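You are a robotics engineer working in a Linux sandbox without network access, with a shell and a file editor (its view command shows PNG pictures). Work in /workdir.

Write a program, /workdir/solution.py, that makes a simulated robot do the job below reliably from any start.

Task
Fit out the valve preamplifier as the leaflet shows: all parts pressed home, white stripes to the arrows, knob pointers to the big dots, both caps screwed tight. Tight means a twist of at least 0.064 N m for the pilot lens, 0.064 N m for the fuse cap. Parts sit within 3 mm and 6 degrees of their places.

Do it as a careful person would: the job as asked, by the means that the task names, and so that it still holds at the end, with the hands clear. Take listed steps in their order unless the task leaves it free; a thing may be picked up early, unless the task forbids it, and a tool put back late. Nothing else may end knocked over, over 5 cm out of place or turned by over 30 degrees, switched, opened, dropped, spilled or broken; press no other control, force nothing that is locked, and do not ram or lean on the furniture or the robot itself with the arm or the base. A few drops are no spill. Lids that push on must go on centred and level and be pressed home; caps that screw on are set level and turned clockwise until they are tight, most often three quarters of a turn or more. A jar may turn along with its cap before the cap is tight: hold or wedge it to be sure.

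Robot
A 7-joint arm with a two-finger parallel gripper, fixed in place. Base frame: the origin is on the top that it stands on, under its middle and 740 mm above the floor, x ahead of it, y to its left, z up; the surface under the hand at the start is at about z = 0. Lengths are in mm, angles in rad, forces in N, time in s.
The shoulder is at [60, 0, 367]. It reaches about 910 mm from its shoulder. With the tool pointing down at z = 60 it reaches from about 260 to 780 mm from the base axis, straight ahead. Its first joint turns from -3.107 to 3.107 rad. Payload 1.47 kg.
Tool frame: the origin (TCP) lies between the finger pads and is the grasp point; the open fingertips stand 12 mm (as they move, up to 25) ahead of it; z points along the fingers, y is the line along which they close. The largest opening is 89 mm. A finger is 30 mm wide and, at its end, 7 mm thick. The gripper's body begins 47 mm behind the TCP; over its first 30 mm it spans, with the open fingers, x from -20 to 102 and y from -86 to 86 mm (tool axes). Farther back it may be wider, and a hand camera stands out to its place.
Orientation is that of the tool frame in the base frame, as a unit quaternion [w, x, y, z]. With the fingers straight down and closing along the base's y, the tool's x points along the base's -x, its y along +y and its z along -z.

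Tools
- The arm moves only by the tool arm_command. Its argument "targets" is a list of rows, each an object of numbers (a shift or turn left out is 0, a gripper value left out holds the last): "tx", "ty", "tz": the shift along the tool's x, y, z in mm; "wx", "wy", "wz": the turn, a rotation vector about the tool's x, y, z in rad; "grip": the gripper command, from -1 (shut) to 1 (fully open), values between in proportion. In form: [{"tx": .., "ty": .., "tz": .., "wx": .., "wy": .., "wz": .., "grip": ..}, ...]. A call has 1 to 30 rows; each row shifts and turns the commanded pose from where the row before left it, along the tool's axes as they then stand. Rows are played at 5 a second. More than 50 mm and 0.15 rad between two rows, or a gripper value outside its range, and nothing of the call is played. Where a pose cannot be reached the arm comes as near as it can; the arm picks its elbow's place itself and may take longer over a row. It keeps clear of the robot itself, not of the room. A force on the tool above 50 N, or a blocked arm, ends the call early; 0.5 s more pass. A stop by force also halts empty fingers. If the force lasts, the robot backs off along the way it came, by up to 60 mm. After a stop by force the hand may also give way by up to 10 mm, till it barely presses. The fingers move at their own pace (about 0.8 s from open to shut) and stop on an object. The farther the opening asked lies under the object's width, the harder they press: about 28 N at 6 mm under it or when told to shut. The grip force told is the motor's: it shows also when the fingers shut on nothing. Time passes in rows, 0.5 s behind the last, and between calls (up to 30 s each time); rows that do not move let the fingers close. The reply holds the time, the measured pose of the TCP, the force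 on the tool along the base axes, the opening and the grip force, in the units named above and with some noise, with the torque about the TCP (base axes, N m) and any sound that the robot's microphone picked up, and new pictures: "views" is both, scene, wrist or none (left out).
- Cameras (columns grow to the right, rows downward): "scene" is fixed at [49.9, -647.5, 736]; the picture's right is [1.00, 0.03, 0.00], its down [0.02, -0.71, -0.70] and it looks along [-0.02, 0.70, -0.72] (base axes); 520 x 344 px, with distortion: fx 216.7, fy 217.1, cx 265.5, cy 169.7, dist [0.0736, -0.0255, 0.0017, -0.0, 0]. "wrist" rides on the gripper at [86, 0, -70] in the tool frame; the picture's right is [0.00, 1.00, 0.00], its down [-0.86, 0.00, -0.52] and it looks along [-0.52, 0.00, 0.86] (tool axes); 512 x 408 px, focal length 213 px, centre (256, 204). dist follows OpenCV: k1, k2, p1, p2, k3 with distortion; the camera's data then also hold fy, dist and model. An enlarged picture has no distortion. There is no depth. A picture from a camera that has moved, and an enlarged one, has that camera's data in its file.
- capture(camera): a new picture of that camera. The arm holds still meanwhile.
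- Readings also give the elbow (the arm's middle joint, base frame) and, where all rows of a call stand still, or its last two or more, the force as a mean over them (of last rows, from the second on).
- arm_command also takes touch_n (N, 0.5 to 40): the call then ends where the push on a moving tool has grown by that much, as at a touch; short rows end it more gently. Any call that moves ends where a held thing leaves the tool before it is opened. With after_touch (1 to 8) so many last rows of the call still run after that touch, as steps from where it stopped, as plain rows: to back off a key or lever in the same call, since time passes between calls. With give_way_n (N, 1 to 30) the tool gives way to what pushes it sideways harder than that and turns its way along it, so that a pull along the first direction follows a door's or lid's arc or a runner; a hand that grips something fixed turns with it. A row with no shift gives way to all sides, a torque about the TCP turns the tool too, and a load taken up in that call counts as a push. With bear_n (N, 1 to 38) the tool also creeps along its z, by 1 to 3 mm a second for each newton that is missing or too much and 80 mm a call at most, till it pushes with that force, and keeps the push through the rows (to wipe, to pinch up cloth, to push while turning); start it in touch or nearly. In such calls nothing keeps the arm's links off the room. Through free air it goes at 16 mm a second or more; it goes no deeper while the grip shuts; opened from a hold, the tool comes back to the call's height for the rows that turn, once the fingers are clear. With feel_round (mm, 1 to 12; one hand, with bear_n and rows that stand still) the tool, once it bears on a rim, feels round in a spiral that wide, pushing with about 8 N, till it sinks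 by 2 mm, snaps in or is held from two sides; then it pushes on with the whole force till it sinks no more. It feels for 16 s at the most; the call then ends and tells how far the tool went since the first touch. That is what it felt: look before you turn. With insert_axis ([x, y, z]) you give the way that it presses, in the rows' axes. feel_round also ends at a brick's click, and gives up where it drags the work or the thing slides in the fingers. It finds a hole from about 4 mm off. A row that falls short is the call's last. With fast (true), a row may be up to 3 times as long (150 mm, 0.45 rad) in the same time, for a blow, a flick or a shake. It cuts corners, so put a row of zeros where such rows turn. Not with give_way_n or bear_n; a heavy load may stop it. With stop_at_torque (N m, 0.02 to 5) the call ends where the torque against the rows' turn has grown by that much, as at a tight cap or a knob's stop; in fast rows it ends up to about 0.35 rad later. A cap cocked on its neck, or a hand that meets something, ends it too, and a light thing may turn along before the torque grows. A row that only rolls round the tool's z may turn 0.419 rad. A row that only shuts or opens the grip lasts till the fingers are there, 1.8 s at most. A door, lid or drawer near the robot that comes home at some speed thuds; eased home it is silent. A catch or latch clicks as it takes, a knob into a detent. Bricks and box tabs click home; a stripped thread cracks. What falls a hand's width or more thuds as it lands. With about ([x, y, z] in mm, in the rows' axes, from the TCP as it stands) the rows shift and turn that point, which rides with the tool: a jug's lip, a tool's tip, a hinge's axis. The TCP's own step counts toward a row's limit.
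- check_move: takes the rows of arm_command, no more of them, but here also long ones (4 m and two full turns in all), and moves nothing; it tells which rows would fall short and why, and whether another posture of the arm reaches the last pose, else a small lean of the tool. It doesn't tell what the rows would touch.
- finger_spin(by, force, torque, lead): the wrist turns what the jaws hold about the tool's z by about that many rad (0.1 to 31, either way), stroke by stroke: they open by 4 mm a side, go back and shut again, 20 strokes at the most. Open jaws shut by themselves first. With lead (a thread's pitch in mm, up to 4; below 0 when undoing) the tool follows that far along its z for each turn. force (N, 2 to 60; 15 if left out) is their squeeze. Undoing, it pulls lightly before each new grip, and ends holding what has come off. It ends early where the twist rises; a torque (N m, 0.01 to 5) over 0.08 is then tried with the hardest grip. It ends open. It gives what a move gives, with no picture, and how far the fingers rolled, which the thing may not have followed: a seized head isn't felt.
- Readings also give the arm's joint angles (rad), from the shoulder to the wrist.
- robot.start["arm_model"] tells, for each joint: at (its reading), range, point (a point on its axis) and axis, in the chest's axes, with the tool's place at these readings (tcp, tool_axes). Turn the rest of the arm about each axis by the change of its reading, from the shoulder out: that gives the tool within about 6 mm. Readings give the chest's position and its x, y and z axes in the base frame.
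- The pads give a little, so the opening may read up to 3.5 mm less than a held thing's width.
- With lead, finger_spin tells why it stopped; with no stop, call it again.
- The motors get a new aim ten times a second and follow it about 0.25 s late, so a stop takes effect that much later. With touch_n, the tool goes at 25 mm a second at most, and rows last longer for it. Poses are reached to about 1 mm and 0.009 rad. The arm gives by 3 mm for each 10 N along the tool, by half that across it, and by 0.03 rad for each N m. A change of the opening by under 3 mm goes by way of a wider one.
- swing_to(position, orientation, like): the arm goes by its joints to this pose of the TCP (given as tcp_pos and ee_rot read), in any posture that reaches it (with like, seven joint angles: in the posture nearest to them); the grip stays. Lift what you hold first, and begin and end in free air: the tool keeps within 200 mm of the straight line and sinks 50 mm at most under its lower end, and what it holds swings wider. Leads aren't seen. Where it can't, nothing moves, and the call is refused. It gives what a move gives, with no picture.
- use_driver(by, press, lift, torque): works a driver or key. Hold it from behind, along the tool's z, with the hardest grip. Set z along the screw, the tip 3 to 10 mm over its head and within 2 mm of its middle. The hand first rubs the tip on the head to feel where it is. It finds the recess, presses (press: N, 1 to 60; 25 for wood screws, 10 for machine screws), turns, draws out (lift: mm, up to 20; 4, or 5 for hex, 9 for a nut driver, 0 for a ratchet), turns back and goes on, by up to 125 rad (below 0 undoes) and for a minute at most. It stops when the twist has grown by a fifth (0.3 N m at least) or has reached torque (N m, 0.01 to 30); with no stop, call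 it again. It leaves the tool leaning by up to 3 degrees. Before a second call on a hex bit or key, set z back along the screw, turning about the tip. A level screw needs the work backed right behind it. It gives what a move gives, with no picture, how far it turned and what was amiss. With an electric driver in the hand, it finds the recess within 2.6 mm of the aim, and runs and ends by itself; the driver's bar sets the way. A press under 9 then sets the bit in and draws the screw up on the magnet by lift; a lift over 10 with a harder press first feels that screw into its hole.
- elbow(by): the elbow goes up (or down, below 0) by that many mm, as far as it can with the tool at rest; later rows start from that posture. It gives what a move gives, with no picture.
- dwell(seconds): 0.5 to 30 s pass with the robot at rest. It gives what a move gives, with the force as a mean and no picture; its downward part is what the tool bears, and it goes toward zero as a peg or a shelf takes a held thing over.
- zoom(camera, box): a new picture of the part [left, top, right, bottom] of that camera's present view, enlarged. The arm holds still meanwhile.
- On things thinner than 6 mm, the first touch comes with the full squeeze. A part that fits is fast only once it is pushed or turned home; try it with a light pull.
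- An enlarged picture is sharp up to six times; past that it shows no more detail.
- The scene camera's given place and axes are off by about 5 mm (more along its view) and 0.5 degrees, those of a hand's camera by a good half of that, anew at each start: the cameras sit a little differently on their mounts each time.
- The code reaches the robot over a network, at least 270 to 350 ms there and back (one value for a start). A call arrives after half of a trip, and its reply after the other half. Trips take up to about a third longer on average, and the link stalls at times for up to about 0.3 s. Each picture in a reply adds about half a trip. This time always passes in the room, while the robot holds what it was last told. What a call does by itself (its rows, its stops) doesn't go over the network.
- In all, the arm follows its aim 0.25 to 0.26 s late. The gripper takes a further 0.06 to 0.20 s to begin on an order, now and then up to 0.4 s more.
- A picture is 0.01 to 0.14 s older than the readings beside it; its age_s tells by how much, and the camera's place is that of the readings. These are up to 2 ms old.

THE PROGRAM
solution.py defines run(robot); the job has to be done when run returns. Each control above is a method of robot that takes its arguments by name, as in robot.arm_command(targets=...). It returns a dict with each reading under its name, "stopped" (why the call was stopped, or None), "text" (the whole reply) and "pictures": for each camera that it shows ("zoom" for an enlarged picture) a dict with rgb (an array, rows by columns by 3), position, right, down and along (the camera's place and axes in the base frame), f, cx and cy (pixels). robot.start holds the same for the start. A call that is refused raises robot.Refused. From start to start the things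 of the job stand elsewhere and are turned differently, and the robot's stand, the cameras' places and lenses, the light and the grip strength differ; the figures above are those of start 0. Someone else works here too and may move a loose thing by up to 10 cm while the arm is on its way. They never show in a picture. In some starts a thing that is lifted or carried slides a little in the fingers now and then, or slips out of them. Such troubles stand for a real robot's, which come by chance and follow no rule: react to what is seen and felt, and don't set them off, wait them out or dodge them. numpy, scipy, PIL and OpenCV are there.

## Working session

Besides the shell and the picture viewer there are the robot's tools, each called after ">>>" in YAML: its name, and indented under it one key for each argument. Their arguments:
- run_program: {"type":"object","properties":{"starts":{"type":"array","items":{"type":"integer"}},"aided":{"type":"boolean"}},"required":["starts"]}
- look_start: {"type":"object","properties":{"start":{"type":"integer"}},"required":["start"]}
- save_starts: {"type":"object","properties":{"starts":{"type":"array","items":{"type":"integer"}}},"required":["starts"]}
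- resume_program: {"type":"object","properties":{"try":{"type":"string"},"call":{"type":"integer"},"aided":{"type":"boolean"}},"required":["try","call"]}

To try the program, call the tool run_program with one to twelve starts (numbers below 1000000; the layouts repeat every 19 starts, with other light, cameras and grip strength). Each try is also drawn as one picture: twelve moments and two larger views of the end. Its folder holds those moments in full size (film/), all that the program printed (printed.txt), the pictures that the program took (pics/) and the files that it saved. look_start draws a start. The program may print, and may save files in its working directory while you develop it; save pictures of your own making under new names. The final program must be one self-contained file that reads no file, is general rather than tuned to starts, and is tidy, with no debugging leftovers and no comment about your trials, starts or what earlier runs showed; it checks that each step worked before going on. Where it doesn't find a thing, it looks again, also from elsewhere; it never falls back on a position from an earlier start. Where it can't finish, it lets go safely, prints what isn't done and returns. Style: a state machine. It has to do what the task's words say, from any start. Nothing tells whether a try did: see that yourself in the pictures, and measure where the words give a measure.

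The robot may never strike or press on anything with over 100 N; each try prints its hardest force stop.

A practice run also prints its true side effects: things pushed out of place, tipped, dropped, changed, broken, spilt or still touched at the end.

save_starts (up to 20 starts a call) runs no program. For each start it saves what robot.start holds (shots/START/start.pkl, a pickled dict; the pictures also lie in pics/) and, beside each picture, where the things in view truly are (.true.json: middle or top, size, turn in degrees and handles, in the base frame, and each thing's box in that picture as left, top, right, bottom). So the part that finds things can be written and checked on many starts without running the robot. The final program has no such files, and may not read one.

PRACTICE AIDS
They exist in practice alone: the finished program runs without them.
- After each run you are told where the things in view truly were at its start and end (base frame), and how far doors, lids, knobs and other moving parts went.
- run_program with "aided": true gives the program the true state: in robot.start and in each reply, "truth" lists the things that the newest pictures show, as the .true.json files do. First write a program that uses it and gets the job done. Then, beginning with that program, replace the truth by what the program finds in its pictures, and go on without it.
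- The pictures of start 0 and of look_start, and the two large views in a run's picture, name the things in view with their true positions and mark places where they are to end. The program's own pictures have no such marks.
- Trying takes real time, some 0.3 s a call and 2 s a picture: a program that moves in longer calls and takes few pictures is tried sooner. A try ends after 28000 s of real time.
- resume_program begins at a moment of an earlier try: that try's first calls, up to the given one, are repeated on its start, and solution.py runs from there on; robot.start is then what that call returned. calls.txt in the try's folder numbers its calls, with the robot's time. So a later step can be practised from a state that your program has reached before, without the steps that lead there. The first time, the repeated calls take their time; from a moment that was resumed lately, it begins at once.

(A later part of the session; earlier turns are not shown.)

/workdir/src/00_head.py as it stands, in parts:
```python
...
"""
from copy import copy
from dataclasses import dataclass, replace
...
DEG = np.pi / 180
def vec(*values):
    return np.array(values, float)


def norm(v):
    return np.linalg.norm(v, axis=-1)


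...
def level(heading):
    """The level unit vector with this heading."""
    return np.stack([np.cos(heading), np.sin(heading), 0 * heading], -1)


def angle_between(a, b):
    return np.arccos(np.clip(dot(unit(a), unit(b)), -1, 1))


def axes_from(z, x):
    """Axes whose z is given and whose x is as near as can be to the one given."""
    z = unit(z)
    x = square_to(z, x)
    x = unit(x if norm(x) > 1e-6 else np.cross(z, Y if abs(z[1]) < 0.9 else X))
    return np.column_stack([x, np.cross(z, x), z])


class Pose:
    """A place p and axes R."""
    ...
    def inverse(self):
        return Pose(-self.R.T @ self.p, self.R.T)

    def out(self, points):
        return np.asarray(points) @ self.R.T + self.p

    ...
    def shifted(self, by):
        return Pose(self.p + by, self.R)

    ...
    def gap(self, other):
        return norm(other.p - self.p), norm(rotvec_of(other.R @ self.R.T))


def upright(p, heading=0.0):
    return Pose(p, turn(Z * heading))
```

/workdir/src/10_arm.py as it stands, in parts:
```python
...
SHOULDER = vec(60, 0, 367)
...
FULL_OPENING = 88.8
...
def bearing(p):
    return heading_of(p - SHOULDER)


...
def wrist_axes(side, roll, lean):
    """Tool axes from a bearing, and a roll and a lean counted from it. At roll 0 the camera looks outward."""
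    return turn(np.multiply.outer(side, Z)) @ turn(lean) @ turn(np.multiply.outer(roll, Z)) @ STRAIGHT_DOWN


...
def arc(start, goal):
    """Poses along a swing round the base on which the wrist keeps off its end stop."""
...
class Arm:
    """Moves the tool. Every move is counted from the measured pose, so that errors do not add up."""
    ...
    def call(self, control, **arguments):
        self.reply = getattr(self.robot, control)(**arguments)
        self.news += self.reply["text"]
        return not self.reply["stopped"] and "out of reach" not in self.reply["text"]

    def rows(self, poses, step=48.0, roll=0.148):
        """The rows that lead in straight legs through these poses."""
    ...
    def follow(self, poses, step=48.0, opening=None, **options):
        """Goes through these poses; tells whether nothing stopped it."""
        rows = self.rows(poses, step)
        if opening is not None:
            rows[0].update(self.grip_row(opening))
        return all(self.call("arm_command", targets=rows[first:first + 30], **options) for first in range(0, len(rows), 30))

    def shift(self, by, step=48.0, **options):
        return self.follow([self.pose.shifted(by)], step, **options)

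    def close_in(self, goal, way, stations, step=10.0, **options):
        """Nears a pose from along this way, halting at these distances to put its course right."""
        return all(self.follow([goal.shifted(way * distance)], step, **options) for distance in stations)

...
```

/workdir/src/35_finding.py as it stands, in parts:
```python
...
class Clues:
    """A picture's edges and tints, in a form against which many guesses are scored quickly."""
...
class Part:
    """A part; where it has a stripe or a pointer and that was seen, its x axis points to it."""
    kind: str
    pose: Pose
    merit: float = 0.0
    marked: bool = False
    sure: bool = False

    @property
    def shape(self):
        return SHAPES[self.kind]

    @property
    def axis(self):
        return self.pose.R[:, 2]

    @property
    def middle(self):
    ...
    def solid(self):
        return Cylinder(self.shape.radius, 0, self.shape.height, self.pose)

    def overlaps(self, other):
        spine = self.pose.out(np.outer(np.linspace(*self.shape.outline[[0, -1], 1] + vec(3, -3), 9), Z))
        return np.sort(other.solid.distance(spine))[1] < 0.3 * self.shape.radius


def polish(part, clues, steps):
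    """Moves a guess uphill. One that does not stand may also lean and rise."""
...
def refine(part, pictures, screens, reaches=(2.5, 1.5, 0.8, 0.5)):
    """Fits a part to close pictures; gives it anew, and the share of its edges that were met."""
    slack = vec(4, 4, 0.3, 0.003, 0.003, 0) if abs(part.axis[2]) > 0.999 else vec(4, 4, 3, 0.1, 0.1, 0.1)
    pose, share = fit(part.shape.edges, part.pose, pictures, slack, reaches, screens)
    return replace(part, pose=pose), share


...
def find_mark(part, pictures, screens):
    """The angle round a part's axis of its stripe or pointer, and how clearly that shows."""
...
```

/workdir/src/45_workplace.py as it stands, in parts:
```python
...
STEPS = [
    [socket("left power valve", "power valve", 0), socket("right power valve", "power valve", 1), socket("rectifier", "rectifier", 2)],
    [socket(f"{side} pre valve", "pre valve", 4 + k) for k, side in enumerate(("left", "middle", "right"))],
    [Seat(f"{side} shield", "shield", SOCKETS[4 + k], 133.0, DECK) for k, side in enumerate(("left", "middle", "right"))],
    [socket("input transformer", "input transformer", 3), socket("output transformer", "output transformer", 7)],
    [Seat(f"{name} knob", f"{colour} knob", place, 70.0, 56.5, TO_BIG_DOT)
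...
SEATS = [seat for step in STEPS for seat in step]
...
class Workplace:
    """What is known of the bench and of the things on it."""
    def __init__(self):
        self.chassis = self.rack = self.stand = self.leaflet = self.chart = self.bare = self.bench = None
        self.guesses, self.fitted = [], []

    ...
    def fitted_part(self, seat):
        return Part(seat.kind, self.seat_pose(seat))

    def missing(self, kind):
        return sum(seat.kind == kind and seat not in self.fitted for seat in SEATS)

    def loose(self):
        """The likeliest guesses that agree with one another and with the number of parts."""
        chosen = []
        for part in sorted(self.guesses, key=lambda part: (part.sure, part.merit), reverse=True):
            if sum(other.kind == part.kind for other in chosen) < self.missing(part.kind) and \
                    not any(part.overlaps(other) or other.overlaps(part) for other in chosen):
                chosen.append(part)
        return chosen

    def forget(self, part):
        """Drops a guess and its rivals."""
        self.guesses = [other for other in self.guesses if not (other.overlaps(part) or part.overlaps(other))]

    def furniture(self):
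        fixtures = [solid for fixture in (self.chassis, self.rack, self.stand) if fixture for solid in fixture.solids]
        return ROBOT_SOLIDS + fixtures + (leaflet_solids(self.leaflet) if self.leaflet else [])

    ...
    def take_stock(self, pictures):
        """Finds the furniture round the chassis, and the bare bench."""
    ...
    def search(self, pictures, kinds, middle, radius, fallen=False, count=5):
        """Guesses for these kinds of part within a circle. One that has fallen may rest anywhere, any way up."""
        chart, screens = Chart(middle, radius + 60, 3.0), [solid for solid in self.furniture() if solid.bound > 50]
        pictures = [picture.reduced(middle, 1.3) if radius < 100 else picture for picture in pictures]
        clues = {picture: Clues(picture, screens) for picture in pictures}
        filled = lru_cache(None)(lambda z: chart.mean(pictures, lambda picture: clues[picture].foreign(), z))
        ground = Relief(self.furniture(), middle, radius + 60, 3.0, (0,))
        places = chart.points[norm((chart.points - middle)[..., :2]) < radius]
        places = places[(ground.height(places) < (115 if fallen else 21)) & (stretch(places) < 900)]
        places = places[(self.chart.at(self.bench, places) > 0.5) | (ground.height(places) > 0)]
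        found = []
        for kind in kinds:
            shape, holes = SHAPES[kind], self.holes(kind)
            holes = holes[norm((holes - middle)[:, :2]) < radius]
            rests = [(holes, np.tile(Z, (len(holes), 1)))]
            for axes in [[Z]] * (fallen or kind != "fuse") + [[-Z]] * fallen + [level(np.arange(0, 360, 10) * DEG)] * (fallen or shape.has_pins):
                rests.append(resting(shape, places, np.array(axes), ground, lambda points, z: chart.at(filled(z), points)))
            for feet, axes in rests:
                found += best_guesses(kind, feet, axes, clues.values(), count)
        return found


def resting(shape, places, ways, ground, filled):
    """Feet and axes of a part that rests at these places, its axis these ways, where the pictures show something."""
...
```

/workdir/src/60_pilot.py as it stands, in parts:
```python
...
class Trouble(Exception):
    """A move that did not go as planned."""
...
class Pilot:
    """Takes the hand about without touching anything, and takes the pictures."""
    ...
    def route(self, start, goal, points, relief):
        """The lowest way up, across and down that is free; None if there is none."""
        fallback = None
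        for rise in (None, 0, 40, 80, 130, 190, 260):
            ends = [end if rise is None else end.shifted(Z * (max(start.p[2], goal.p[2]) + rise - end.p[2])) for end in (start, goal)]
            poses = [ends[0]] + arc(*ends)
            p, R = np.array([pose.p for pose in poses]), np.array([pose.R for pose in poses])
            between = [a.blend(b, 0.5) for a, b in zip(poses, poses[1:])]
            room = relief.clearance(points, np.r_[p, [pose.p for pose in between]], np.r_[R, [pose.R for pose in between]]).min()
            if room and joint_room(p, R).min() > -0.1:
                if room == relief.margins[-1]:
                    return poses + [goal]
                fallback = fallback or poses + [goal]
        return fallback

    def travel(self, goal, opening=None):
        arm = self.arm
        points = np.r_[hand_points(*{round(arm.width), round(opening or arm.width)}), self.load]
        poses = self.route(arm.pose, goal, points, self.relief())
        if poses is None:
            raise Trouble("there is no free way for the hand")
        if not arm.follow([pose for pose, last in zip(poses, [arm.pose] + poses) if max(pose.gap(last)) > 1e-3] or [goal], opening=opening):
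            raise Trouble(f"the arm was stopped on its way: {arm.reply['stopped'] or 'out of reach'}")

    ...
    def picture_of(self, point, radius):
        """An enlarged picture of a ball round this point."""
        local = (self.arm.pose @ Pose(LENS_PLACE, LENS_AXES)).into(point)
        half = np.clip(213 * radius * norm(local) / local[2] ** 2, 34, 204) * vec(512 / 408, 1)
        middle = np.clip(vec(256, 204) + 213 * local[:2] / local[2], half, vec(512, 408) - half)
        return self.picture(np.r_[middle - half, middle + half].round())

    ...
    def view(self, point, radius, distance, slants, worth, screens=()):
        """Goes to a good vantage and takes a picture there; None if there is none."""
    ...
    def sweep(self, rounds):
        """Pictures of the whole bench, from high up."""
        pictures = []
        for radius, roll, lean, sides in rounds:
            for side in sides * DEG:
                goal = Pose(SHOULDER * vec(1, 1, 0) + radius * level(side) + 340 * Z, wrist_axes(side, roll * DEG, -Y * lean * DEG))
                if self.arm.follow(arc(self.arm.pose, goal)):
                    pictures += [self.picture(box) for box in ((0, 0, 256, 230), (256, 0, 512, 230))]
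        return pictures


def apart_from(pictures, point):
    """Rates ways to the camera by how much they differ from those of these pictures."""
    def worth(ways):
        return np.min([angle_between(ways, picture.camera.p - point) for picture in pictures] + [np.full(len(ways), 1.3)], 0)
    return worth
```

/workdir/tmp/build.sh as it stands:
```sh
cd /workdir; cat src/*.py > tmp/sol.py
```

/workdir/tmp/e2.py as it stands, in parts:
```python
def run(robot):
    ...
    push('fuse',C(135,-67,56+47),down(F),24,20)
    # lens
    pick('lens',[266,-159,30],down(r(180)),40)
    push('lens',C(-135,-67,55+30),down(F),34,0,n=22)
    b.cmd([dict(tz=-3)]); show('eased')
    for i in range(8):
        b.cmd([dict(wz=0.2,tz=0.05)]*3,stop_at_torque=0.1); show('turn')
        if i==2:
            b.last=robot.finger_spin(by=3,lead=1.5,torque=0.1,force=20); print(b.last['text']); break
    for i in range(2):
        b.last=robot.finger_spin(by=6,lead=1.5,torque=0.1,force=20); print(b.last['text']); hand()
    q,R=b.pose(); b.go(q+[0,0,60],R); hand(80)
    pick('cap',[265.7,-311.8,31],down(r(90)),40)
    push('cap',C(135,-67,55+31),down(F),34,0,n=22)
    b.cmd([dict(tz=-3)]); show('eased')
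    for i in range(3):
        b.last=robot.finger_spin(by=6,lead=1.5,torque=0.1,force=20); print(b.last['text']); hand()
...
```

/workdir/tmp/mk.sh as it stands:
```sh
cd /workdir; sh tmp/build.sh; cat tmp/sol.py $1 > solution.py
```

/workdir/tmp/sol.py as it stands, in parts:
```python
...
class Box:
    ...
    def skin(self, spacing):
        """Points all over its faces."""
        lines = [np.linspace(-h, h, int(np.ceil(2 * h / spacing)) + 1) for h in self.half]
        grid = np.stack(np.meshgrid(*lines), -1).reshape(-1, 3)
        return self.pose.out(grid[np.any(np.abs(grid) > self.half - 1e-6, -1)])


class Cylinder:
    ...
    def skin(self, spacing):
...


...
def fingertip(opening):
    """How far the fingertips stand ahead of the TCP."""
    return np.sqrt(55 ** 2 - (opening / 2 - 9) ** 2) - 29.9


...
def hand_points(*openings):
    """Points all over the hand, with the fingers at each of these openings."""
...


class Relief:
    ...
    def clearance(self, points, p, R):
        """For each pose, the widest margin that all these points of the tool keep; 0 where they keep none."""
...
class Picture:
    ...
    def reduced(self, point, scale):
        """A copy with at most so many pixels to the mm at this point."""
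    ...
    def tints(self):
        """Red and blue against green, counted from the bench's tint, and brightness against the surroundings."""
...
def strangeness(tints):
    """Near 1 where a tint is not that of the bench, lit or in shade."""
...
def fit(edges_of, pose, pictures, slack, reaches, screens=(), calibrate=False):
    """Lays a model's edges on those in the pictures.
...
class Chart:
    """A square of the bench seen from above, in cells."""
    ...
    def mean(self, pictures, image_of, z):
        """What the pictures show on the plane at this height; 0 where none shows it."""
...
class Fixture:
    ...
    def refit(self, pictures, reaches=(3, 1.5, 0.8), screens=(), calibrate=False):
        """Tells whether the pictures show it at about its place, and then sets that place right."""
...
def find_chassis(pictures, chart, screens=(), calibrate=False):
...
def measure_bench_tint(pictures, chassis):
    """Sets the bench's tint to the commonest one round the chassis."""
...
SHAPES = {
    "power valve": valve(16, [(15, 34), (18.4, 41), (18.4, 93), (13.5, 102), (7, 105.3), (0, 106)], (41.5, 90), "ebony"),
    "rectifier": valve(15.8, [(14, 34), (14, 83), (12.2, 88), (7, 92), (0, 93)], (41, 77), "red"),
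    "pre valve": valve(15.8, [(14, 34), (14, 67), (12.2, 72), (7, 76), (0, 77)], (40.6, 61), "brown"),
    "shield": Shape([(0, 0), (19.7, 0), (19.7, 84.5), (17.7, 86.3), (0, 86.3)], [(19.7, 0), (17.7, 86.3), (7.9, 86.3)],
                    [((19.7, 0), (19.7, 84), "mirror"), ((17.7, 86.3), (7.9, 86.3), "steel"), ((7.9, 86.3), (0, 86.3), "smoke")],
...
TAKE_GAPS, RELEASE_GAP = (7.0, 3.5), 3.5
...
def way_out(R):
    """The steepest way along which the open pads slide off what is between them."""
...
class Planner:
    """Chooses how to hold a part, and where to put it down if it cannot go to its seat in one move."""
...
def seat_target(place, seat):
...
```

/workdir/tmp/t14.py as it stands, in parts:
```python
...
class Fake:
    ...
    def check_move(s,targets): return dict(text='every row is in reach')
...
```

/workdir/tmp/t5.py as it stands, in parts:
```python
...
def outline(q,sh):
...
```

```bash
cd /workdir && export OMP_NUM_THREADS=1 OPENBLAS_NUM_THREADS=1 && cat tmp/o2.txt; python3 - <<'E'
s=open('src/10_arm.py').read()
a=s.index('    def close_in(')
s=s[:a]+'''    def close_in(self, goal, way, stations, step=8.0, **options):
        """Nears a pose from along this way, halting at these distances to put its course right."""
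        return all(self.follow([goal.shifted(way * distance)], step, **options) for distance in stations)

    def ease_off(self):
        """Takes back the push that the arm's springiness holds."""
        if norm(self.force) > 3:
            self.shift(self.force * vec(0.15, 0.15, 0.25))

    @staticmethod
    def grip_row(opening):
        return {"grip": float(np.clip(2 * opening / FULL_OPENING - 1, -1, 1))}

    def grip(self, opening):
        self.call("arm_command", targets=[self.grip_row(opening)])

    def can_follow(self, *legs):
        """Asks the robot whether it can go through these lists of poses, one after the other."""
        some = [leg[k] for leg in legs for k in np.unique(np.linspace(len(leg) - 1, 0, 28 // len(legs)).round().astype(int))]
        try:
            return "every row is in reach" in self.robot.check_move(targets=self.rows(some, 4000.0, 3.2))["text"]
        except self.robot.Refused:
            return len(legs) > 1 and self.can_follow(*legs[:-1])
'''
open('src/10_arm.py','w').write(s)

s=open('src/45_workplace.py').read()
s=s.replace("self.guesses, self.fitted = [], []","self.guesses, self.fitted, self.in_hand = [], [], None")
s=s.replace("return sum(seat.kind == kind and seat not in self.fitted for seat in SEATS)","return sum(seat.kind == kind and seat not in self.fitted for seat in SEATS) - (kind == self.in_hand)")
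s=s.replace('''        self.guesses = [other for other in self.guesses if not (other.overlaps(part) or part.overlaps(other))]
''','''        self.guesses = [other for other in self.guesses if not other.clashes(part)]

    def note(self, part):
        """Puts a part that was seen from close by, or put down, in the place of its rivals."""
        self.forget(part)
        self.guesses.append(part)

    def unfitted(self, guesses):
        return [guess for guess in guesses if not any(guess.clashes(self.fitted_part(seat)) for seat in self.fitted)]
''').replace("not any(part.overlaps(other) or other.overlaps(part) for other in chosen)","not any(map(part.clashes, chosen))")
s=s.replace("        return found\n\n\ndef resting","        return self.unfitted(found)\n\n\ndef resting")
open('src/45_workplace.py','w').write(s)

s=open('src/35_finding.py').read()
s=s.replace('''    def overlaps(self, other):
        spine = self.pose.out(np.outer(np.linspace(*self.shape.outline[[0, -1], 1] + vec(3, -3), 9), Z))
        return np.sort(other.solid.distance(spine))[1] < 0.3 * self.shape.radius
''','''    def enters(self, other):
        spine = self.pose.out(np.outer(np.linspace(*self.shape.outline[[0, -1], 1] + vec(3, -3), 9), Z))
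        return np.sort(other.solid.distance(spine))[1] < 0.3 * self.shape.radius

    def clashes(self, other):
        return norm(self.pose.p - other.pose.p) < 220 and (self.enters(other) or other.enters(self))
''')
open('src/35_finding.py','w').write(s)

s=open('src/60_pilot.py').read()
s=s.replace('''    def travel(self, goal, opening=None):
        arm = self.arm
        points = np.r_[hand_points(*{round(arm.width), round(opening or arm.width)}), self.load]
        poses = self.route(arm.pose, goal, points, self.relief())
''','''    def hover(self, pose, points, relief):
        """The lowest pose straight above this one at which these points of the tool are well clear."""
        rises = np.arange(0, 260, 10.0)
        room = relief.clearance(points, pose.p + np.outer(rises, Z), np.tile(pose.R, (len(rises), 1, 1)))
        return pose.shifted(Z * rises[np.argmax(room > 0)])

    def straighten(self):
        """Brings the arm back to its plain posture, high above the bench, if it has wound itself up."""
        if np.abs(np.take(self.arm.reply["joint angles"], [2, 4])).max() > 1.9:
            side = np.clip(bearing(self.arm.pose.p), -1.5, 1.5)
            rest = Pose(SHOULDER * vec(1, 1, 0) + 380 * level(side) + 400 * Z, wrist_axes(side, np.pi, 0 * Z))
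            self.arm.shift(Z * (400 - self.arm.pose.p[2]))
            self.arm.follow(arc(self.arm.pose, rest))
            x, y, z, w = Rotation.from_matrix(rest.R).as_quat()
            self.arm.call("swing_to", position=rest.p.tolist(), orientation=[w, x, y, z], like=[side, -0.3, 0, 2.1, 0, 1.3, 0])

    def travel(self, goal, opening=None):
        arm = self.arm
        points = np.r_[hand_points(*{round(arm.width), round(opening or arm.width)}), self.load]
        poses = self.route(arm.pose, goal, points, self.relief())
''')
s=s.replace('''there is none."""
        for farther in''','''there is none."""
        self.straighten()
        for farther in''')
open('src/60_pilot.py','w').write(s)
E
cat > src/65_eye.py <<'E'


# ------------------------------------------------------------ finding things out

SWEEPS = ([(420, 90, 10, np.linspace(-115, 95, 11)), (330, 270, 0, np.linspace(115, -95, 8))],
          [(420, 270, 10, np.linspace(-95, 115, 11)), (330, 90, 0, np.linspace(95, -115, 8))])
WHOLE_VIEW = (0, 0, 512, 408)
LEAST_MERIT = 0.11


class Eye:
    """Answers questions about the workplace from pictures."""

    def __init__(self, pilot):
        self.pilot, self.place, self.arm = pilot, pilot.place, pilot.arm
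        self.close_pictures = []

    def views(self, point, count, radius, distance, slants, screens=(), earlier=()):
        """Pictures of a place from several sides."""
        pictures = list(earlier)
        for _ in range(count):
            picture = self.pilot.view(point, radius, distance, slants, apart_from(pictures, point), screens)
            pictures += [picture] * (picture is not None)
        return pictures

    def survey(self):
        """Finds the chassis, the furniture and the parts, and how the camera sits; tells whether the chassis is there."""
        place, pictures = self.place, []
        for rounds in SWEEPS:
            pictures += self.pilot.sweep(rounds)
            place.chassis = find_chassis(pictures, Chart(SHOULDER + X * 100, 800, 5.0), calibrate=True)
            if place.chassis:
                break
        else:
            return False
        measure_bench_tint(pictures, place.chassis.pose)
        pictures = of_the_bench(pictures)
        place.take_stock(pictures)
        place.guesses = place.search(pictures, list(SHAPES), place.chassis.pose.p, 650)
        middle, close = place.chassis.pose.out(Z * 60), []
        for distance in (330, 200, 260, 200, 330, 220):
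            close = self.views(middle, 1, 120 + distance / 4, distance, (0.35, 0.7), earlier=close)
        place.chassis.refit(close + pictures, (2, 1, 0.6, 0.6), calibrate=True)
        return True

    def study(self, guess):
        """What really is at the place of a guess, seen from close by, with its mark if that shows; None if nothing is."""
        screens, radius = self.place.screens(guess), 45 + 0.4 * guess.shape.height
        slants = (0.6, 0.85) if guess.shape.has_pins and guess.stands else (0.45, 0.7)
        pictures = self.views(guess.middle, 2, radius, 230, slants, screens)
        kinds = [kind for kind in SHAPES if self.place.missing(kind)]
        found = self.place.search(pictures, kinds, guess.middle, 22, fallen=guess.fallen, count=1) if pictures else []
        part = max(found + [polish(guess, [Clues(picture.reduced(guess.middle, 1.3), []) for picture in pictures], (3, 1.5, 0.75))], key=lambda part: part.merit)
        if part.merit < LEAST_MERIT:
            return None
        for more in (0, 1, 1, 1):
            pictures = self.views(part.middle, more, radius, 230, slants, screens, pictures)
            part, share = refine(part, pictures, screens)
            angle, clearness = find_mark(part, pictures, screens) if part.shape.mark else (0.0, 1.0)
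            if clearness > 0.3:
                break
        self.close_pictures = pictures
        print(" study", part.kind, part.middle.round(1), part.axis.round(2), "merit %.2f share %.2f mark %.2f views %d" % (part.merit, share, clearness, len(pictures)))  # DEBUG
        return replace(part, pose=part.pose @ upright(0 * Z, angle), marked=clearness > 0.2, sure=True, fallen=guess.fallen) if share > 0.3 else None

    def seek(self, kind, point, radius):
        """Looks round a place for a part that has been moved or has fallen."""
        point = vec(point[0], point[1], 20)
        pictures = self.views(point, 3, radius + 40, 330, (0.25, 0.5), self.place.furniture())
        self.add_guesses(pictures, kind, point, radius)

    def seek_everywhere(self, kind, rounds):
        self.pilot.travel(sweep_pose(*rounds[0][:3], rounds[0][3][0]), FULL_OPENING)
        self.add_guesses(of_the_bench(self.pilot.sweep(rounds)), kind, self.place.chassis.pose.p, 700)

    def add_guesses(self, pictures, kind, point, radius):
        known = [part for part in self.place.loose() if part.sure]
        found = self.place.search(pictures, [kind], point, radius, fallen=True) if pictures else []
        self.place.guesses += [replace(part, fallen=True) for part in found if part.merit > 0.07 and not any(map(part.clashes, known))]

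    def still_there(self, part):
        """The part as a last picture from above it shows it; None if it is not where it was."""
        picture, screens = self.pilot.picture_of(part.middle, 25 + 0.5 * part.shape.height), self.place.screens(part)
        alone, share = refine(part, [picture], screens)
        print(" still there: share %.2f moved" % share, (alone.middle - part.middle).round(1))  # DEBUG
        if share < 0.3 or norm(alone.middle - part.middle) > 3.5:
            return None
        return refine(part, self.close_pictures + [picture], screens, (1, 0.5))[0]

    def check_chassis(self, load):
        """Sets the chassis' place right from where the hand is; tells whether it was about where it was thought to be."""
        picture = self.pilot.picture(WHOLE_VIEW)
        return self.place.chassis.refit([picture], (2, 1, 0.6), load + [self.place.fitted_part(seat).solid for seat in self.place.fitted])

    def in_hand(self, part):
        """How a part really sits between the fingers, from how it is thought to; both in the tool's frame."""
        tool = self.arm.pose
        picture = self.pilot.picture_of(tool.out(part.middle), 20 + 0.55 * part.shape.height)
        picture.told = tool.inverse() @ picture.told
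        LOG.append(("hand", part, picture, tool))  # DEBUG
        pose, share = fit(part.shape.edges, part.pose, [picture], vec(0.7, 0.1, 0.7, 0.002, 0.015, 0.002), (2, 1, 0.6))
        print(" in hand: share %.2f moved" % share, (pose.p - part.pose.p).round(1), "turned %.1f" % (pose.gap(part.pose)[1] / DEG))  # DEBUG
        return replace(part, pose=pose)

    def seated(self, seat):
        """How many mm above its place, and how far turned from it, a part is; None if it is not there."""
        part = self.place.fitted_part(seat)
        picture = self.pilot.picture_of(part.middle, 25 + 0.5 * part.shape.height)
        screens = self.place.screens(part)
        LOG.append(("seated", part, picture, self.arm.pose))  # DEBUG
        pose, share = fit(part.shape.edges, part.pose, [picture], vec(0.3, 0.3, 6, 0.002, 0.002, 0), (5, 3, 1.5, 0.8), screens)
        angle, clearness = find_mark(replace(part, pose=pose), [picture], screens) if part.shape.mark else (0.0, 0.0)
        print(" seated: share %.2f" % share, (pose.p - part.pose.p).round(1), "mark %.1f %.2f" % (angle / DEG, clearness))  # DEBUG
        return (pose.p[2] - seat.home, angle * (clearness > 0.3)) if share > 0.25 else None


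def of_the_bench(pictures):
    return [picture for picture in pictures if strangeness(picture.tints()[::8, ::8]).mean() < 0.95]
E
cat > src/70_job.py <<'E'


# ----------------------------------------------------------------------- job

class State(Enum):
    SURVEY = auto()
    CHOOSE = auto()
    SEARCH = auto()
    LOOK = auto()
    PLAN = auto()
    PICK = auto()
    CARRY = auto()
    PUT = auto()
    TIGHTEN = auto()
    CHECK = auto()
    RECOVER = auto()
    FINISH = auto()
    END = auto()


MOST_ROUNDS = 16
PUSH = 11.0


class Job:
    """The state machine. Each state has a method of its name, which gives the next state."""

    def __init__(self, robot):
        self.arm, self.place = Arm(robot), Workplace()
        self.pilot = Pilot(self.arm, self.place)
        self.eye = Eye(self.pilot)
        self.seat = self.part = self.plan = self.held = self.goal = None
        self.rounds, self.searches = Counter(), Counter()

    def run(self):
        state = State.SURVEY
        while state is not State.END:
            try:
                state = getattr(self, "on_" + state.name.lower())()
            except (Trouble, self.arm.robot.Refused) as trouble:
                print(f"{state.name.lower()}: {trouble}")
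                state = State.END if state is State.FINISH else State.FINISH if state is State.RECOVER else State.RECOVER

    def on_survey(self):
        return State.CHOOSE if self.eye.survey() else State.FINISH

    def on_choose(self):
        """Takes up an open seat of the first step that is not done, and a part for it."""
        open_ = next(filter(None, ([seat for seat in step if seat not in self.place.fitted] for step in STEPS)), [])
        self.seat = min(open_, key=lambda seat: self.rounds[seat] // 6, default=None)
        if self.seat is None or self.rounds[self.seat] > MOST_ROUNDS:
            return State.FINISH
        self.rounds[self.seat] += 1
        self.part = next((part for part in self.place.loose() if part.kind == self.seat.kind), None)
        print("==", self.seat.name, "t", round(self.arm.reply["t"]))  # DEBUG
        return State.LOOK if self.part else State.SEARCH

    def on_search(self):
        """Looks over the whole bench again for the part that the seat needs."""
        self.searches[self.seat] += 1
        if self.searches[self.seat] > 3:
            return State.FINISH
        self.eye.seek_everywhere(self.seat.kind, SWEEPS[self.searches[self.seat] % 2])
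        return State.CHOOSE

    def on_look(self):
        guess, self.part = self.part, self.eye.study(self.part)
        self.place.forget(guess)
        if self.part:
            self.place.note(self.part)
        if self.part and self.part.kind == guess.kind:
            return State.PLAN
        if guess.merit > 0.14 or guess.sure:
            self.eye.seek(guess.kind, guess.middle, 130)
        return State.CHOOSE

    def on_plan(self):
        """Finds a way to move the part; failing that, a neighbour that has to be moved first."""
        self.pilot.straighten()
        planner, part = Planner(self.place, self.part), self.part
        wanted = part.kind == self.seat.kind and part.marked
        plans = planner.plans([seat_target(self.place, self.seat)] * wanted)
        for targets, worth in ((planner.standing_targets, 1.3), (planner.lying_targets, 3.2)):
            self.plan = next(filter(self.is_possible, plans[:10]), None)
            if (self.plan is None or self.plan.cost > worth + 0.7 * part.moves) and not (part.stands and targets == planner.lying_targets):
                plans = sorted([self.plan] * bool(self.plan) + planner.plans(targets()), key=lambda plan: plan.cost)
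        self.plan = next(filter(self.is_possible, plans[:20]), None)
        if self.plan:
            g = part.pose.inverse() @ self.plan.take  # DEBUG
            print(" plan %.1f" % self.plan.cost, "seat" if self.plan.target.seat else self.plan.target.pose.p.round(), "slant %.0f" % (angle_between(g.R[:, 2], -Z) / DEG), "gap", self.plan.gap, "w", self.plan.width)  # DEBUG
            return State.PICK
        neighbours = sorted(self.place.loose(), key=lambda other: norm(other.middle - part.middle))[1:5]
        self.part = next((other for other in neighbours if Planner(self.place, part, [other]).takes), None)
        return State.LOOK if self.part and not planner.takes else State.CHOOSE

    def hovers(self, plan):
        """The poses above where the part is taken and where it is put, at which the hand's swings end."""
        relief, hand = self.pilot.relief(), hand_points(round(plan.width + 2 * plan.gap))
        load = (plan.take.inverse() @ self.part.pose).out(self.part.shape.skin())
        return (self.pilot.hover(plan.take.shifted(40 * way_out(plan.take.R)), hand, relief),
                self.pilot.hover(plan.put.shifted(Z * (plan.target.depth + 25)), np.r_[hand, load], relief))

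    def is_possible(self, plan):
        first, second = self.hovers(plan)
        relief, hand = self.pilot.relief(), hand_points(round(plan.width + 2 * plan.gap))
        legs = [self.pilot.route(*ends, hand, relief) for ends in ((self.arm.pose, first), (first, second))]
        return all(legs) and self.arm.can_follow(legs[0] + [plan.take], legs[1] + [plan.put])

    def on_pick(self):
        arm, plan = self.arm, self.plan
        self.pilot.travel(self.hovers(plan)[0], plan.width + 2 * plan.gap)
        part = self.eye.still_there(self.part)
        if part is None:
            return State.LOOK
        take, way = part.pose @ self.part.pose.inverse() @ plan.take, way_out(plan.take.R)
        if not arm.close_in(take, way, (40,), 20.0) or not arm.close_in(take, way, (20, 4, 1, 0), touch_n=6):
            raise Trouble(f"the fingers met something on their way to the {part.kind}")
        print(" take miss", (arm.pose.p - take.p).round(1), end="")  # DEBUG
        arm.grip(0)
        print(" width", arm.width, "force", arm.force)  # DEBUG
        self.held = replace(part, pose=between_pads(arm.pose.inverse() @ part.pose))
        self.goal = plan.put @ plan.take.inverse() @ self.part.pose
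        if not self.holds():
            self.held = None
            raise Trouble(f"the fingers did not close on the {part.kind}")
        self.place.forget(part)
        self.place.in_hand, self.pilot.load = part.kind, self.held.pose.out(part.shape.skin())
        arm.shift(way * 30, 10.0)
        return State.CARRY

    def holds(self):
        return -4.5 < self.arm.width - self.plan.width < 5

    def let_go(self):
        """Opens the fingers a little and draws them off the part."""
        arm = self.arm
        arm.ease_off()
        arm.grip(self.plan.width + 2 * RELEASE_GAP)
        self.held, self.place.in_hand, self.pilot.load = None, None, np.zeros((0, 3))
        arm.shift(way_out(arm.pose.R) * 30, 10.0)

    def on_carry(self):
        """Brings the part just above its target, and measures there how it sits in the hand."""
        arm, target = self.arm, self.plan.target
        put = self.goal @ self.held.pose.inverse()
        points = np.r_[hand_points(round(arm.width)), self.pilot.load]
        self.pilot.travel(self.pilot.hover(put.shifted(Z * (target.depth + 25)), points, self.pilot.relief()))
        if not arm.close_in(put, Z, (target.depth + 20,), touch_n=5) or not self.holds():
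            raise Trouble(f"the {self.held.kind} did not arrive above its place")
        self.held = self.eye.in_hand(self.held)
        if target.seat:
            before = self.place.chassis.pose
            ok = self.eye.check_chassis([replace(self.held, pose=arm.pose @ self.held.pose).solid])
            moved = self.place.chassis.pose @ before.inverse()
            print(" chassis", ok, (moved.out(self.goal.p) - self.goal.p).round(2))  # DEBUG
            self.goal = moved @ self.goal
        return State.PUT

    def height_left(self):
        return (self.arm.pose @ self.held.pose).p[2] - self.goal.p[2]

    def on_put(self):
        arm, target = self.arm, self.plan.target
        put, arm.news = self.goal @ self.held.pose.inverse(), ""
        stations = [target.depth + 8, target.depth + 4, target.depth + 2.5, *np.arange(17, target.depth - 9, 20)[::-1]]
        free = arm.close_in(put, Z, stations, touch_n=5)
        print(" put miss", ((arm.pose @ self.held.pose).p - self.goal.p).round(1), end="")  # DEBUG
        press = target.seat and not target.screwed and not target.seat.short
        if free:
            arm.follow([put.shifted(-Z * (6 if press else 0 if target.seat and target.seat.short else 3))], 1.5, touch_n=PUSH if press else 3)
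        print(" ->", ((arm.pose @ self.held.pose).p - self.goal.p).round(1), arm.force, "snap" in arm.news, end="")  # DEBUG
        if self.height_left() > 5 and target.depth:
            arm.ease_off()
            arm.call("arm_command", targets=[{}] * 3, bear_n=PUSH, feel_round=4, insert_axis=(-Z @ arm.pose.R).tolist())
            print(" felt ->", ((arm.pose @ self.held.pose).p - self.goal.p).round(1), arm.force, "snap" in arm.news, arm.reply["stopped"], end="")  # DEBUG
        print()  # DEBUG
        if self.height_left() > 5:
            raise Trouble(f"the {self.held.kind} did not go in")
        if target.screwed:
            return State.TIGHTEN
        if not target.seat:
            self.place.note(replace(self.held, pose=self.goal, moves=self.held.moves + 1))
        self.let_go()
        return State.CHECK if target.seat else State.CHOOSE

    def on_tighten(self):
        arm = self.arm
        arm.ease_off()
        for _ in range(4):
            arm.call("finger_spin", by=8.0, lead=1.5, torque=0.1, force=20)
            print(" spin", arm.pose.p.round(1), arm.reply["text"][:300].replace("\n", " "))  # DEBUG
            if "rose" in arm.reply["text"]:
                break
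        self.let_go()
        return State.CHECK

    def on_check(self):
        arm, seat = self.arm, self.seat
        self.place.fitted.append(seat)
        arm.follow([self.pilot.hover(arm.pose, hand_points(round(arm.width)), self.pilot.relief())], 20.0)
        if seat.short:
            top = self.place.fitted_part(seat).pose.out(Z * SHAPES[seat.kind].height)
            press = Pose(top - arm.pose.R[:, 2] * fingertip(0), axes_from(-Z, arm.pose.R[:, 0]))
            press = Pose(top + Z * fingertip(0), press.R)
            self.pilot.travel(press.shifted(Z * 30), 0.1)
            arm.close_in(press, Z, (seat.short + 5,), touch_n=5)
            arm.follow([press.shifted(-Z * 3)], 1.5, touch_n=6)
            print(" pressed", (arm.pose.p - press.p).round(1), arm.force)  # DEBUG
            arm.follow([press.shifted(Z * 40)], 20.0)
            arm.grip(50)
        self.eye.seated(seat)
        return State.CHOOSE

    def on_recover(self):
        """Backs off, and goes on from how things then stand."""
        arm = self.arm
        lost_at = arm.pose.p
        arm.shift(way_out(arm.pose.R) * 40, 10.0)
        if self.held and self.holds():
            self.rounds[self.seat] += 1
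            return State.CARRY if self.rounds[self.seat] <= MOST_ROUNDS else State.FINISH
        kind, self.held, self.place.in_hand, self.pilot.load = self.place.in_hand, None, None, np.zeros((0, 3))
        if kind:
            self.eye.seek(kind, lost_at, 170)
        return State.CHOOSE if self.place.chassis else State.FINISH

    def on_finish(self):
        """Takes the hand clear, and says what is not done."""
        undone = [seat.name for seat in SEATS if seat not in self.place.fitted]
        print("Not done: " + ", ".join(undone) if undone else "All parts are fitted.")
        self.arm.shift(Z * max(250 - self.arm.pose.p[2], 0))
        return State.END


def between_pads(pose):
    """A pose in the tool's frame as the closing pads leave it: centred between them, its axis along them."""
    return Pose(pose.p * vec(1, 0, 1), axes_from(pose.R[:, 2] * vec(1, 0, 1), pose.R[:, 0]))


def run(robot):
    Job(robot).run()
E
python3 - <<'E'
s=open('src/00_head.py').read()
s=s.replace("from copy import copy","from collections import Counter\nfrom copy import copy")
open('src/00_head.py','w').write(s)
s=open('src/35_finding.py').read()
s=s.replace("    sure: bool = False\n","    sure: bool = False\n    fallen: bool = False\n    moves: int = 0\n")
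open('src/35_finding.py','w').write(s)
s=open('src/60_pilot.py').read()
s=s.replace('''            for side in sides * DEG:
                goal = Pose(SHOULDER * vec(1, 1, 0) + radius * level(side) + 340 * Z, wrist_axes(side, roll * DEG, -Y * lean * DEG))
                if self.arm.follow(arc(self.arm.pose, goal)):''','''            for side in sides:
                if self.arm.follow(arc(self.arm.pose, sweep_pose(radius, roll, lean, side))):''')
s=s.replace('''def apart_from(''','''def sweep_pose(radius, roll, lean, side):
    """A pose high above the bench; its angles are in degrees."""
    return Pose(SHOULDER * vec(1, 1, 0) + radius * level(side * DEG) + 340 * Z, wrist_axes(side * DEG, roll * DEG, -Y * lean * DEG))


def apart_from(''')
s=s.replace('''            side = np.clip(bearing(self.arm.pose.p), -1.5, 1.5)
            rest = Pose(SHOULDER * vec(1, 1, 0) + 380 * level(side) + 400 * Z, wrist_axes(side, np.pi, 0 * Z))
            self.arm.shift(Z * (400 - self.arm.pose.p[2]))''','''            side = np.clip(bearing(self.arm.pose.p), -1.5, 1.5)
            rest = sweep_pose(380, 180, 0, side / DEG).shifted(Z * 60)
            self.arm.shift(Z * (rest.p[2] - self.arm.pose.p[2]))''')
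open('src/60_pilot.py','w').write(s)
s=open('src/65_eye.py').read()
s=s.replace("sure=True, fallen=guess.fallen)","sure=True, fallen=guess.fallen, moves=guess.moves)")
open('src/65_eye.py','w').write(s)
E
cat > tmp/dbg.py <<'E'


import pickle,time,traceback
LOG=[]
np.set_printoptions(suppress=True,legacy='1.25')
def plain(o):
    if isinstance(o,dict): return {k:plain(v) for k,v in o.items()}
    if isinstance(o,(list,tuple)): return [plain(v) for v in o]
    if isinstance(o,(Pose,Part,Picture,Lens)): return dict(plain(o.__dict__),cls=type(o).__name__)
    return o
_out=None; _print=print
def print(*a,**k):
    global _out
    if _out is None: _out=open('debug.txt','w')
    _print(*a,file=_out,**k); _out.flush()
    if LOG:
        with open('log.pk','ab') as f:
            while LOG: pickle.dump(plain(LOG.pop(0)),f)
def run(robot):
    job=Job(robot)
    try: job.run()
    except Exception:
        print(traceback.format_exc()); _print(traceback.format_exc()[-600:])
    _print('fitted',len(job.place.fitted),'t',job.arm.reply['t'],'cpu %.0f'%time.process_time())
E
sh tmp/mk.sh tmp/dbg.py; python3 -c "import solution"
```

```text
(no output)
```

>>> run_program:
  starts: [3,1]

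```text
start 3: the program ran to its end; ended at 142 s after 84 calls; force stops 0; side effects: none; picture: runs/018_start3/film.png
truly, at the start (base frame, mm): preamplifier chassis middle [488.0, -177.0, 56.0], turned 180.0 degrees; cartridge fuse middle [274.0, 33.0, 16.0], turned -7.0 degrees; short glass valve middle [802.0, 8.0, 39.0], turned -166.0 degrees; short glass valve middle [692.0, 94.0, 39.0], turned 151.0 degrees; short glass valve middle [830.0, -249.0, 45.0], turned -17.0 degrees; tall glass valve middle [806.0, -339.0, 19.0], turned 100.0 degrees; tall glass valve middle [502.0, -334.0, 19.0], turned 67.0 degrees; rectifier glass valve middle [877.0, -42.0, 47.0], turned -114.0 degrees; input transformer middle [611.0, -337.0, 35.0], turned 133.0 degrees; output transformer middle [621.0, 75.0, 35.0], turned -109.0 degrees; valve shield middle [222.0, -235.0, 43.0], turned -164.0 degrees; valve shield middle [358.0, -334.0, 43.0], turned -142.0 degrees; valve shield middle [228.0, -465.0, 43.0], turned -89.0 degrees; pointer knob middle [165.0, -77.0, 10.0], turned 57.0 degrees; pointer knob middle [359.0, -23.0, 10.0], turned 63.0 degrees; pointer knob middle [493.0, 49.0, 10.0], turned -137.0 degrees
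truly, at the end (base frame, mm): preamplifier chassis middle [488.0, -177.0, 56.0], turned 180.0 degrees; short glass valve middle [802.0, 8.0, 39.0], turned -166.0 degrees; short glass valve middle [692.0, 94.0, 39.0], turned 151.0 degrees; short glass valve middle [830.0, -249.0, 45.0], turned -17.0 degrees; tall glass valve middle [806.0, -339.0, 19.0], turned 100.0 degrees; tall glass valve middle [502.0, -334.0, 19.0], turned 67.0 degrees; rectifier glass valve middle [877.0, -42.0, 47.0], turned -114.0 degrees; input transformer middle [611.0, -337.0, 35.0], turned 133.0 degrees; output transformer middle [621.0, 75.0, 35.0], turned -109.0 degrees; valve shield middle [222.0, -235.0, 43.0], turned -164.0 degrees; valve shield middle [358.0, -334.0, 43.0], turned -142.0 degrees; valve shield middle [228.0, -465.0, 43.0], turned -89.0 degrees; pointer knob middle [165.0, -77.0, 10.0], turned 57.0 degrees; pointer knob middle [359.0, -23.0, 10.0], turned 63.0 degrees; pointer knob middle [493.0, 49.0, 10.0], turned -137.0 degrees; pointer knob middle [44.0, -236.0, 10.0], turned 35.0 degrees
Traceback (most recent call last):
  File "solution.py", line 1914, in run
    try: job.run()
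         ~~~~~~~^^
  File "solution.py", line 1691, in run
    state = getattr(self, "on_" + state.name.lower())()
  File "solution.py", line 1734, in on_plan
    plans = planner.plans([seat_target(self.place, self.seat)] * wanted)
                          ~~~~~~~~~~~~~~~~~~~~~~~~~~~~~~~~~~~~~^~~~~~~~
TypeError: can't multiply sequence by non-int of type 'numpy.bool'

fitted 0 t 141.3 cpu 90

start 1: the program ran to its end; ended at 150 s after 115 calls; force stops 0; side effects: none; picture: runs/018_start1/film.png
truly, at the start (base frame, mm): preamplifier chassis middle [275.0, 390.0, 56.0], turned -90.0 degrees; short glass valve middle [135.0, 799.0, 39.0], turned -99.0 degrees; short glass valve middle [79.0, 652.0, 39.0], turned -76.0 degrees; short glass valve middle [434.0, 677.0, 39.0], turned 20.0 degrees; tall glass valve middle [90.0, 556.0, 19.0], turned -13.0 degrees; tall glass valve middle [111.0, 483.0, 19.0], turned 116.0 degrees; rectifier glass valve middle [401.0, 600.0, 47.0], turned -83.0 degrees; input transformer middle [259.0, 604.0, 41.0], turned -61.0 degrees; output transformer middle [101.0, 360.0, 35.0], turned -119.0 degrees; valve shield middle [429.0, 371.0, 43.0], turned -111.0 degrees; valve shield middle [231.0, 118.0, 43.0], turned -34.0 degrees; valve shield middle [318.0, 173.0, 43.0], turned 156.0 degrees; pointer knob middle [307.0, 88.0, 10.0], turned -135.0 degrees; pointer knob middle [411.0, -47.0, 10.0], turned 77.0 degrees; pointer knob middle [432.0, 165.0, 10.0], turned -25.0 degrees; pointer knob middle [280.0, -67.0, 10.0], turned 97.0 degrees
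truly, at the end (base frame, mm): preamplifier chassis middle [275.0, 390.0, 56.0], turned -90.0 degrees; cartridge fuse middle [151.0, 128.0, 16.0], turned 73.0 degrees; short glass valve middle [135.0, 799.0, 39.0], turned -99.0 degrees; short glass valve middle [79.0, 652.0, 39.0], turned -76.0 degrees; short glass valve middle [434.0, 677.0, 39.0], turned 20.0 degrees; tall glass valve middle [90.0, 556.0, 19.0], turned -13.0 degrees; tall glass valve middle [111.0, 483.0, 19.0], turned 116.0 degrees; rectifier glass valve middle [401.0, 600.0, 47.0], turned -83.0 degrees; input transformer middle [259.0, 604.0, 41.0], turned -61.0 degrees; output transformer middle [101.0, 360.0, 35.0], turned -119.0 degrees; valve shield middle [429.0, 371.0, 43.0], turned -111.0 degrees; valve shield middle [231.0, 118.0, 43.0], turned -34.0 degrees; pointer knob middle [411.0, -47.0, 10.0], turned 77.0 degrees; pointer knob middle [432.0, 165.0, 10.0], turned -25.0 degrees; pilot lens middle [413.0, 90.0, 16.0], turned 96.0 degrees; fuse cap middle [474.0, 49.0, 12.0], turned -78.0 degrees
Traceback (most recent call last):
  File "solution.py", line 1914, in run
    try: job.run()
         ~~~~~~~^^
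  File "solution.py", line 1691, in run
    state = getattr(self, "on_" + state.name.lower())()
  File "solution.py", line 1734, in on_plan
    plans = planner.plans([seat_target(self.place, self.seat)] * wanted)
                          ~~~~~~~~~~~~~~~~~~~~~~~~~~~~~~~~~~~~~^~~~~~~~
TypeError: can't multiply sequence by non-int of type 'numpy.bool'

fitted 0 t 134.0 cpu 97
```

```bash
cd /workdir && cat tmp/o2.txt; cat runs/018_start3/debug.txt
```

```text
27 right power valve [353.   4.  18.] r293 ly11 - - 3.3(sl90 c27) 2.9s
27 right pre valve [167. 209.  18.] r235 ly-102 - - 3.7(sl105 c18) 3.2s
27 pilot lens [ 805. -351.   16.] r824 up - 2.7(sl45 c18) - 1.7s
27 fuse cap [ 839. -105.   12.] r786 up - 4.6(sl-45 c11) - 2.1s
28 left power valve [ 580. -394.   17.] r653 ly-52 3.4(sl-45 c9) 4.6(sl-45 c9) - 2.8s
28 right power valve [ 737. -293.   15.] r738 ly-77 - - - 0.5s
28 level knob [ 134. -190.   10.] r204 up - 2.3(sl-30 c8) - 1.0s
29 right power valve [751. 250.  20.] r735 ly10 - 3.1(sl-45 c19) - 2.3s
30 output transformer [509. 552.  35.] r711 up 2.2(sl0 c8) 2.1(sl0 c22) - 3.3s
31 left power valve [195. 637.  15.] r651 ly-146 - - 3.4(sl90 c22) 5.8s
31 right power valve [150. 399.  16.] r409 ly-163 - - 4.2(sl90 c17) 2.0s
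32 right power valve [442. 430.  18.] r575 ly45 2.8(sl-60 c10) 4.0(sl-60 c10) - 2.6s
32 fuse cap [193. 136.  12.] r190 up - 2.2(sl-30 c14) - 1.4s
34 left power valve [447. -48.  19.] r390 ly43 2.2(sl60 c16) 3.2(sl60 c16) - 4.5s
34 right power valve [ 695. -399.   18.] r750 ly-137 - - 4.4(sl-120 c10) 2.7s
34 output transformer [ 596. -426.   17.] r685 ly127 - - 3.3(sl-105 c25) 2.4s
35 left power valve [613.   6.  15.] r553 ly-98 - 3.7(sl-60 c11) - 6.8s
35 right power valve [739. 180.  18.] r702 ly-139 - - 4.0(sl105 c12) 4.8s
35 input transformer [866. 186.  35.] r827 up - 2.3(sl30 c24) - 3.4s
35 fuse cap [310. -38.  12.] r253 up - 2.5(sl-15 c12) - 1.9s
36 left power valve [446. 469.  15.] r608 ly70 - 5.1(sl-60 c5) - 3.2s
36 right power valve [267. 559.  20.] r596 ly111 - - - 0.8s
36 right pre valve [344. 569.  17.] r636 ly-114 - 4.3(sl60 c16) - 2.5s
37 right power valve [724. 140.  20.] r678 ly-164 - - 3.4(sl105 c26) 4.6s
37 rectifier [804. 196.  16.] r770 ly123 - - 3.6(sl105 c9) 4.8s
37 right pre valve [803. 308.  16.] r804 ly-153 - - 4.2(sl120 c14) 3.5s
20 left power valve [ 90. 556.  18.] r557 ly171 2.5(sl60 c15) 3.8(sl60 c22) - 5.4s
20 fuse [152. 128.  16.] r158 up 3.7(sl-30 c4) 4.9(sl-30 c4) - 1.2s
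26 left power valve [474. 636.  17.] r759 ly156 - - 3.6(sl105 c15) 11.0s
26 right power valve [284. 752.  19.] r785 ly-80 3.9(sl-60 c10) 4.8(sl-60 c11) - 3.0s
26 input transformer [477. 714.  35.] r826 up 2.5(sl-45 c18) 2.3(sl30 c24) - 7.2s
26 fuse [157.  66.  16.] r118 up 2.2(sl-30 c6) 3.3(sl-30 c6) - 0.9s
== left power valve t 130
 study power valve [ 501.3 -333.8   18.7] [-0.92  0.39  0.01] merit 0.40 share 0.78 mark 0.58 views 2
Traceback (most recent call last):
  File "solution.py", line 1914, in run
    try: job.run()
         ~~~~~~~^^
  File "solution.py", line 1691, in run
    state = getattr(self, "on_" + state.name.lower())()
  File "solution.py", line 1734, in on_plan
    plans = planner.plans([seat_target(self.place, self.seat)] * wanted)
                          ~~~~~~~~~~~~~~~~~~~~~~~~~~~~~~~~~~~~~^~~~~~~~
TypeError: can't multiply sequence by non-int of type 'numpy.bool'
```

```bash
cd /workdir && sed -i 's/marked=clearness > 0.2/marked=bool(clearness > 0.2)/' src/65_eye.py && sh tmp/mk.sh tmp/dbg.py
```

```text
(no output)
```

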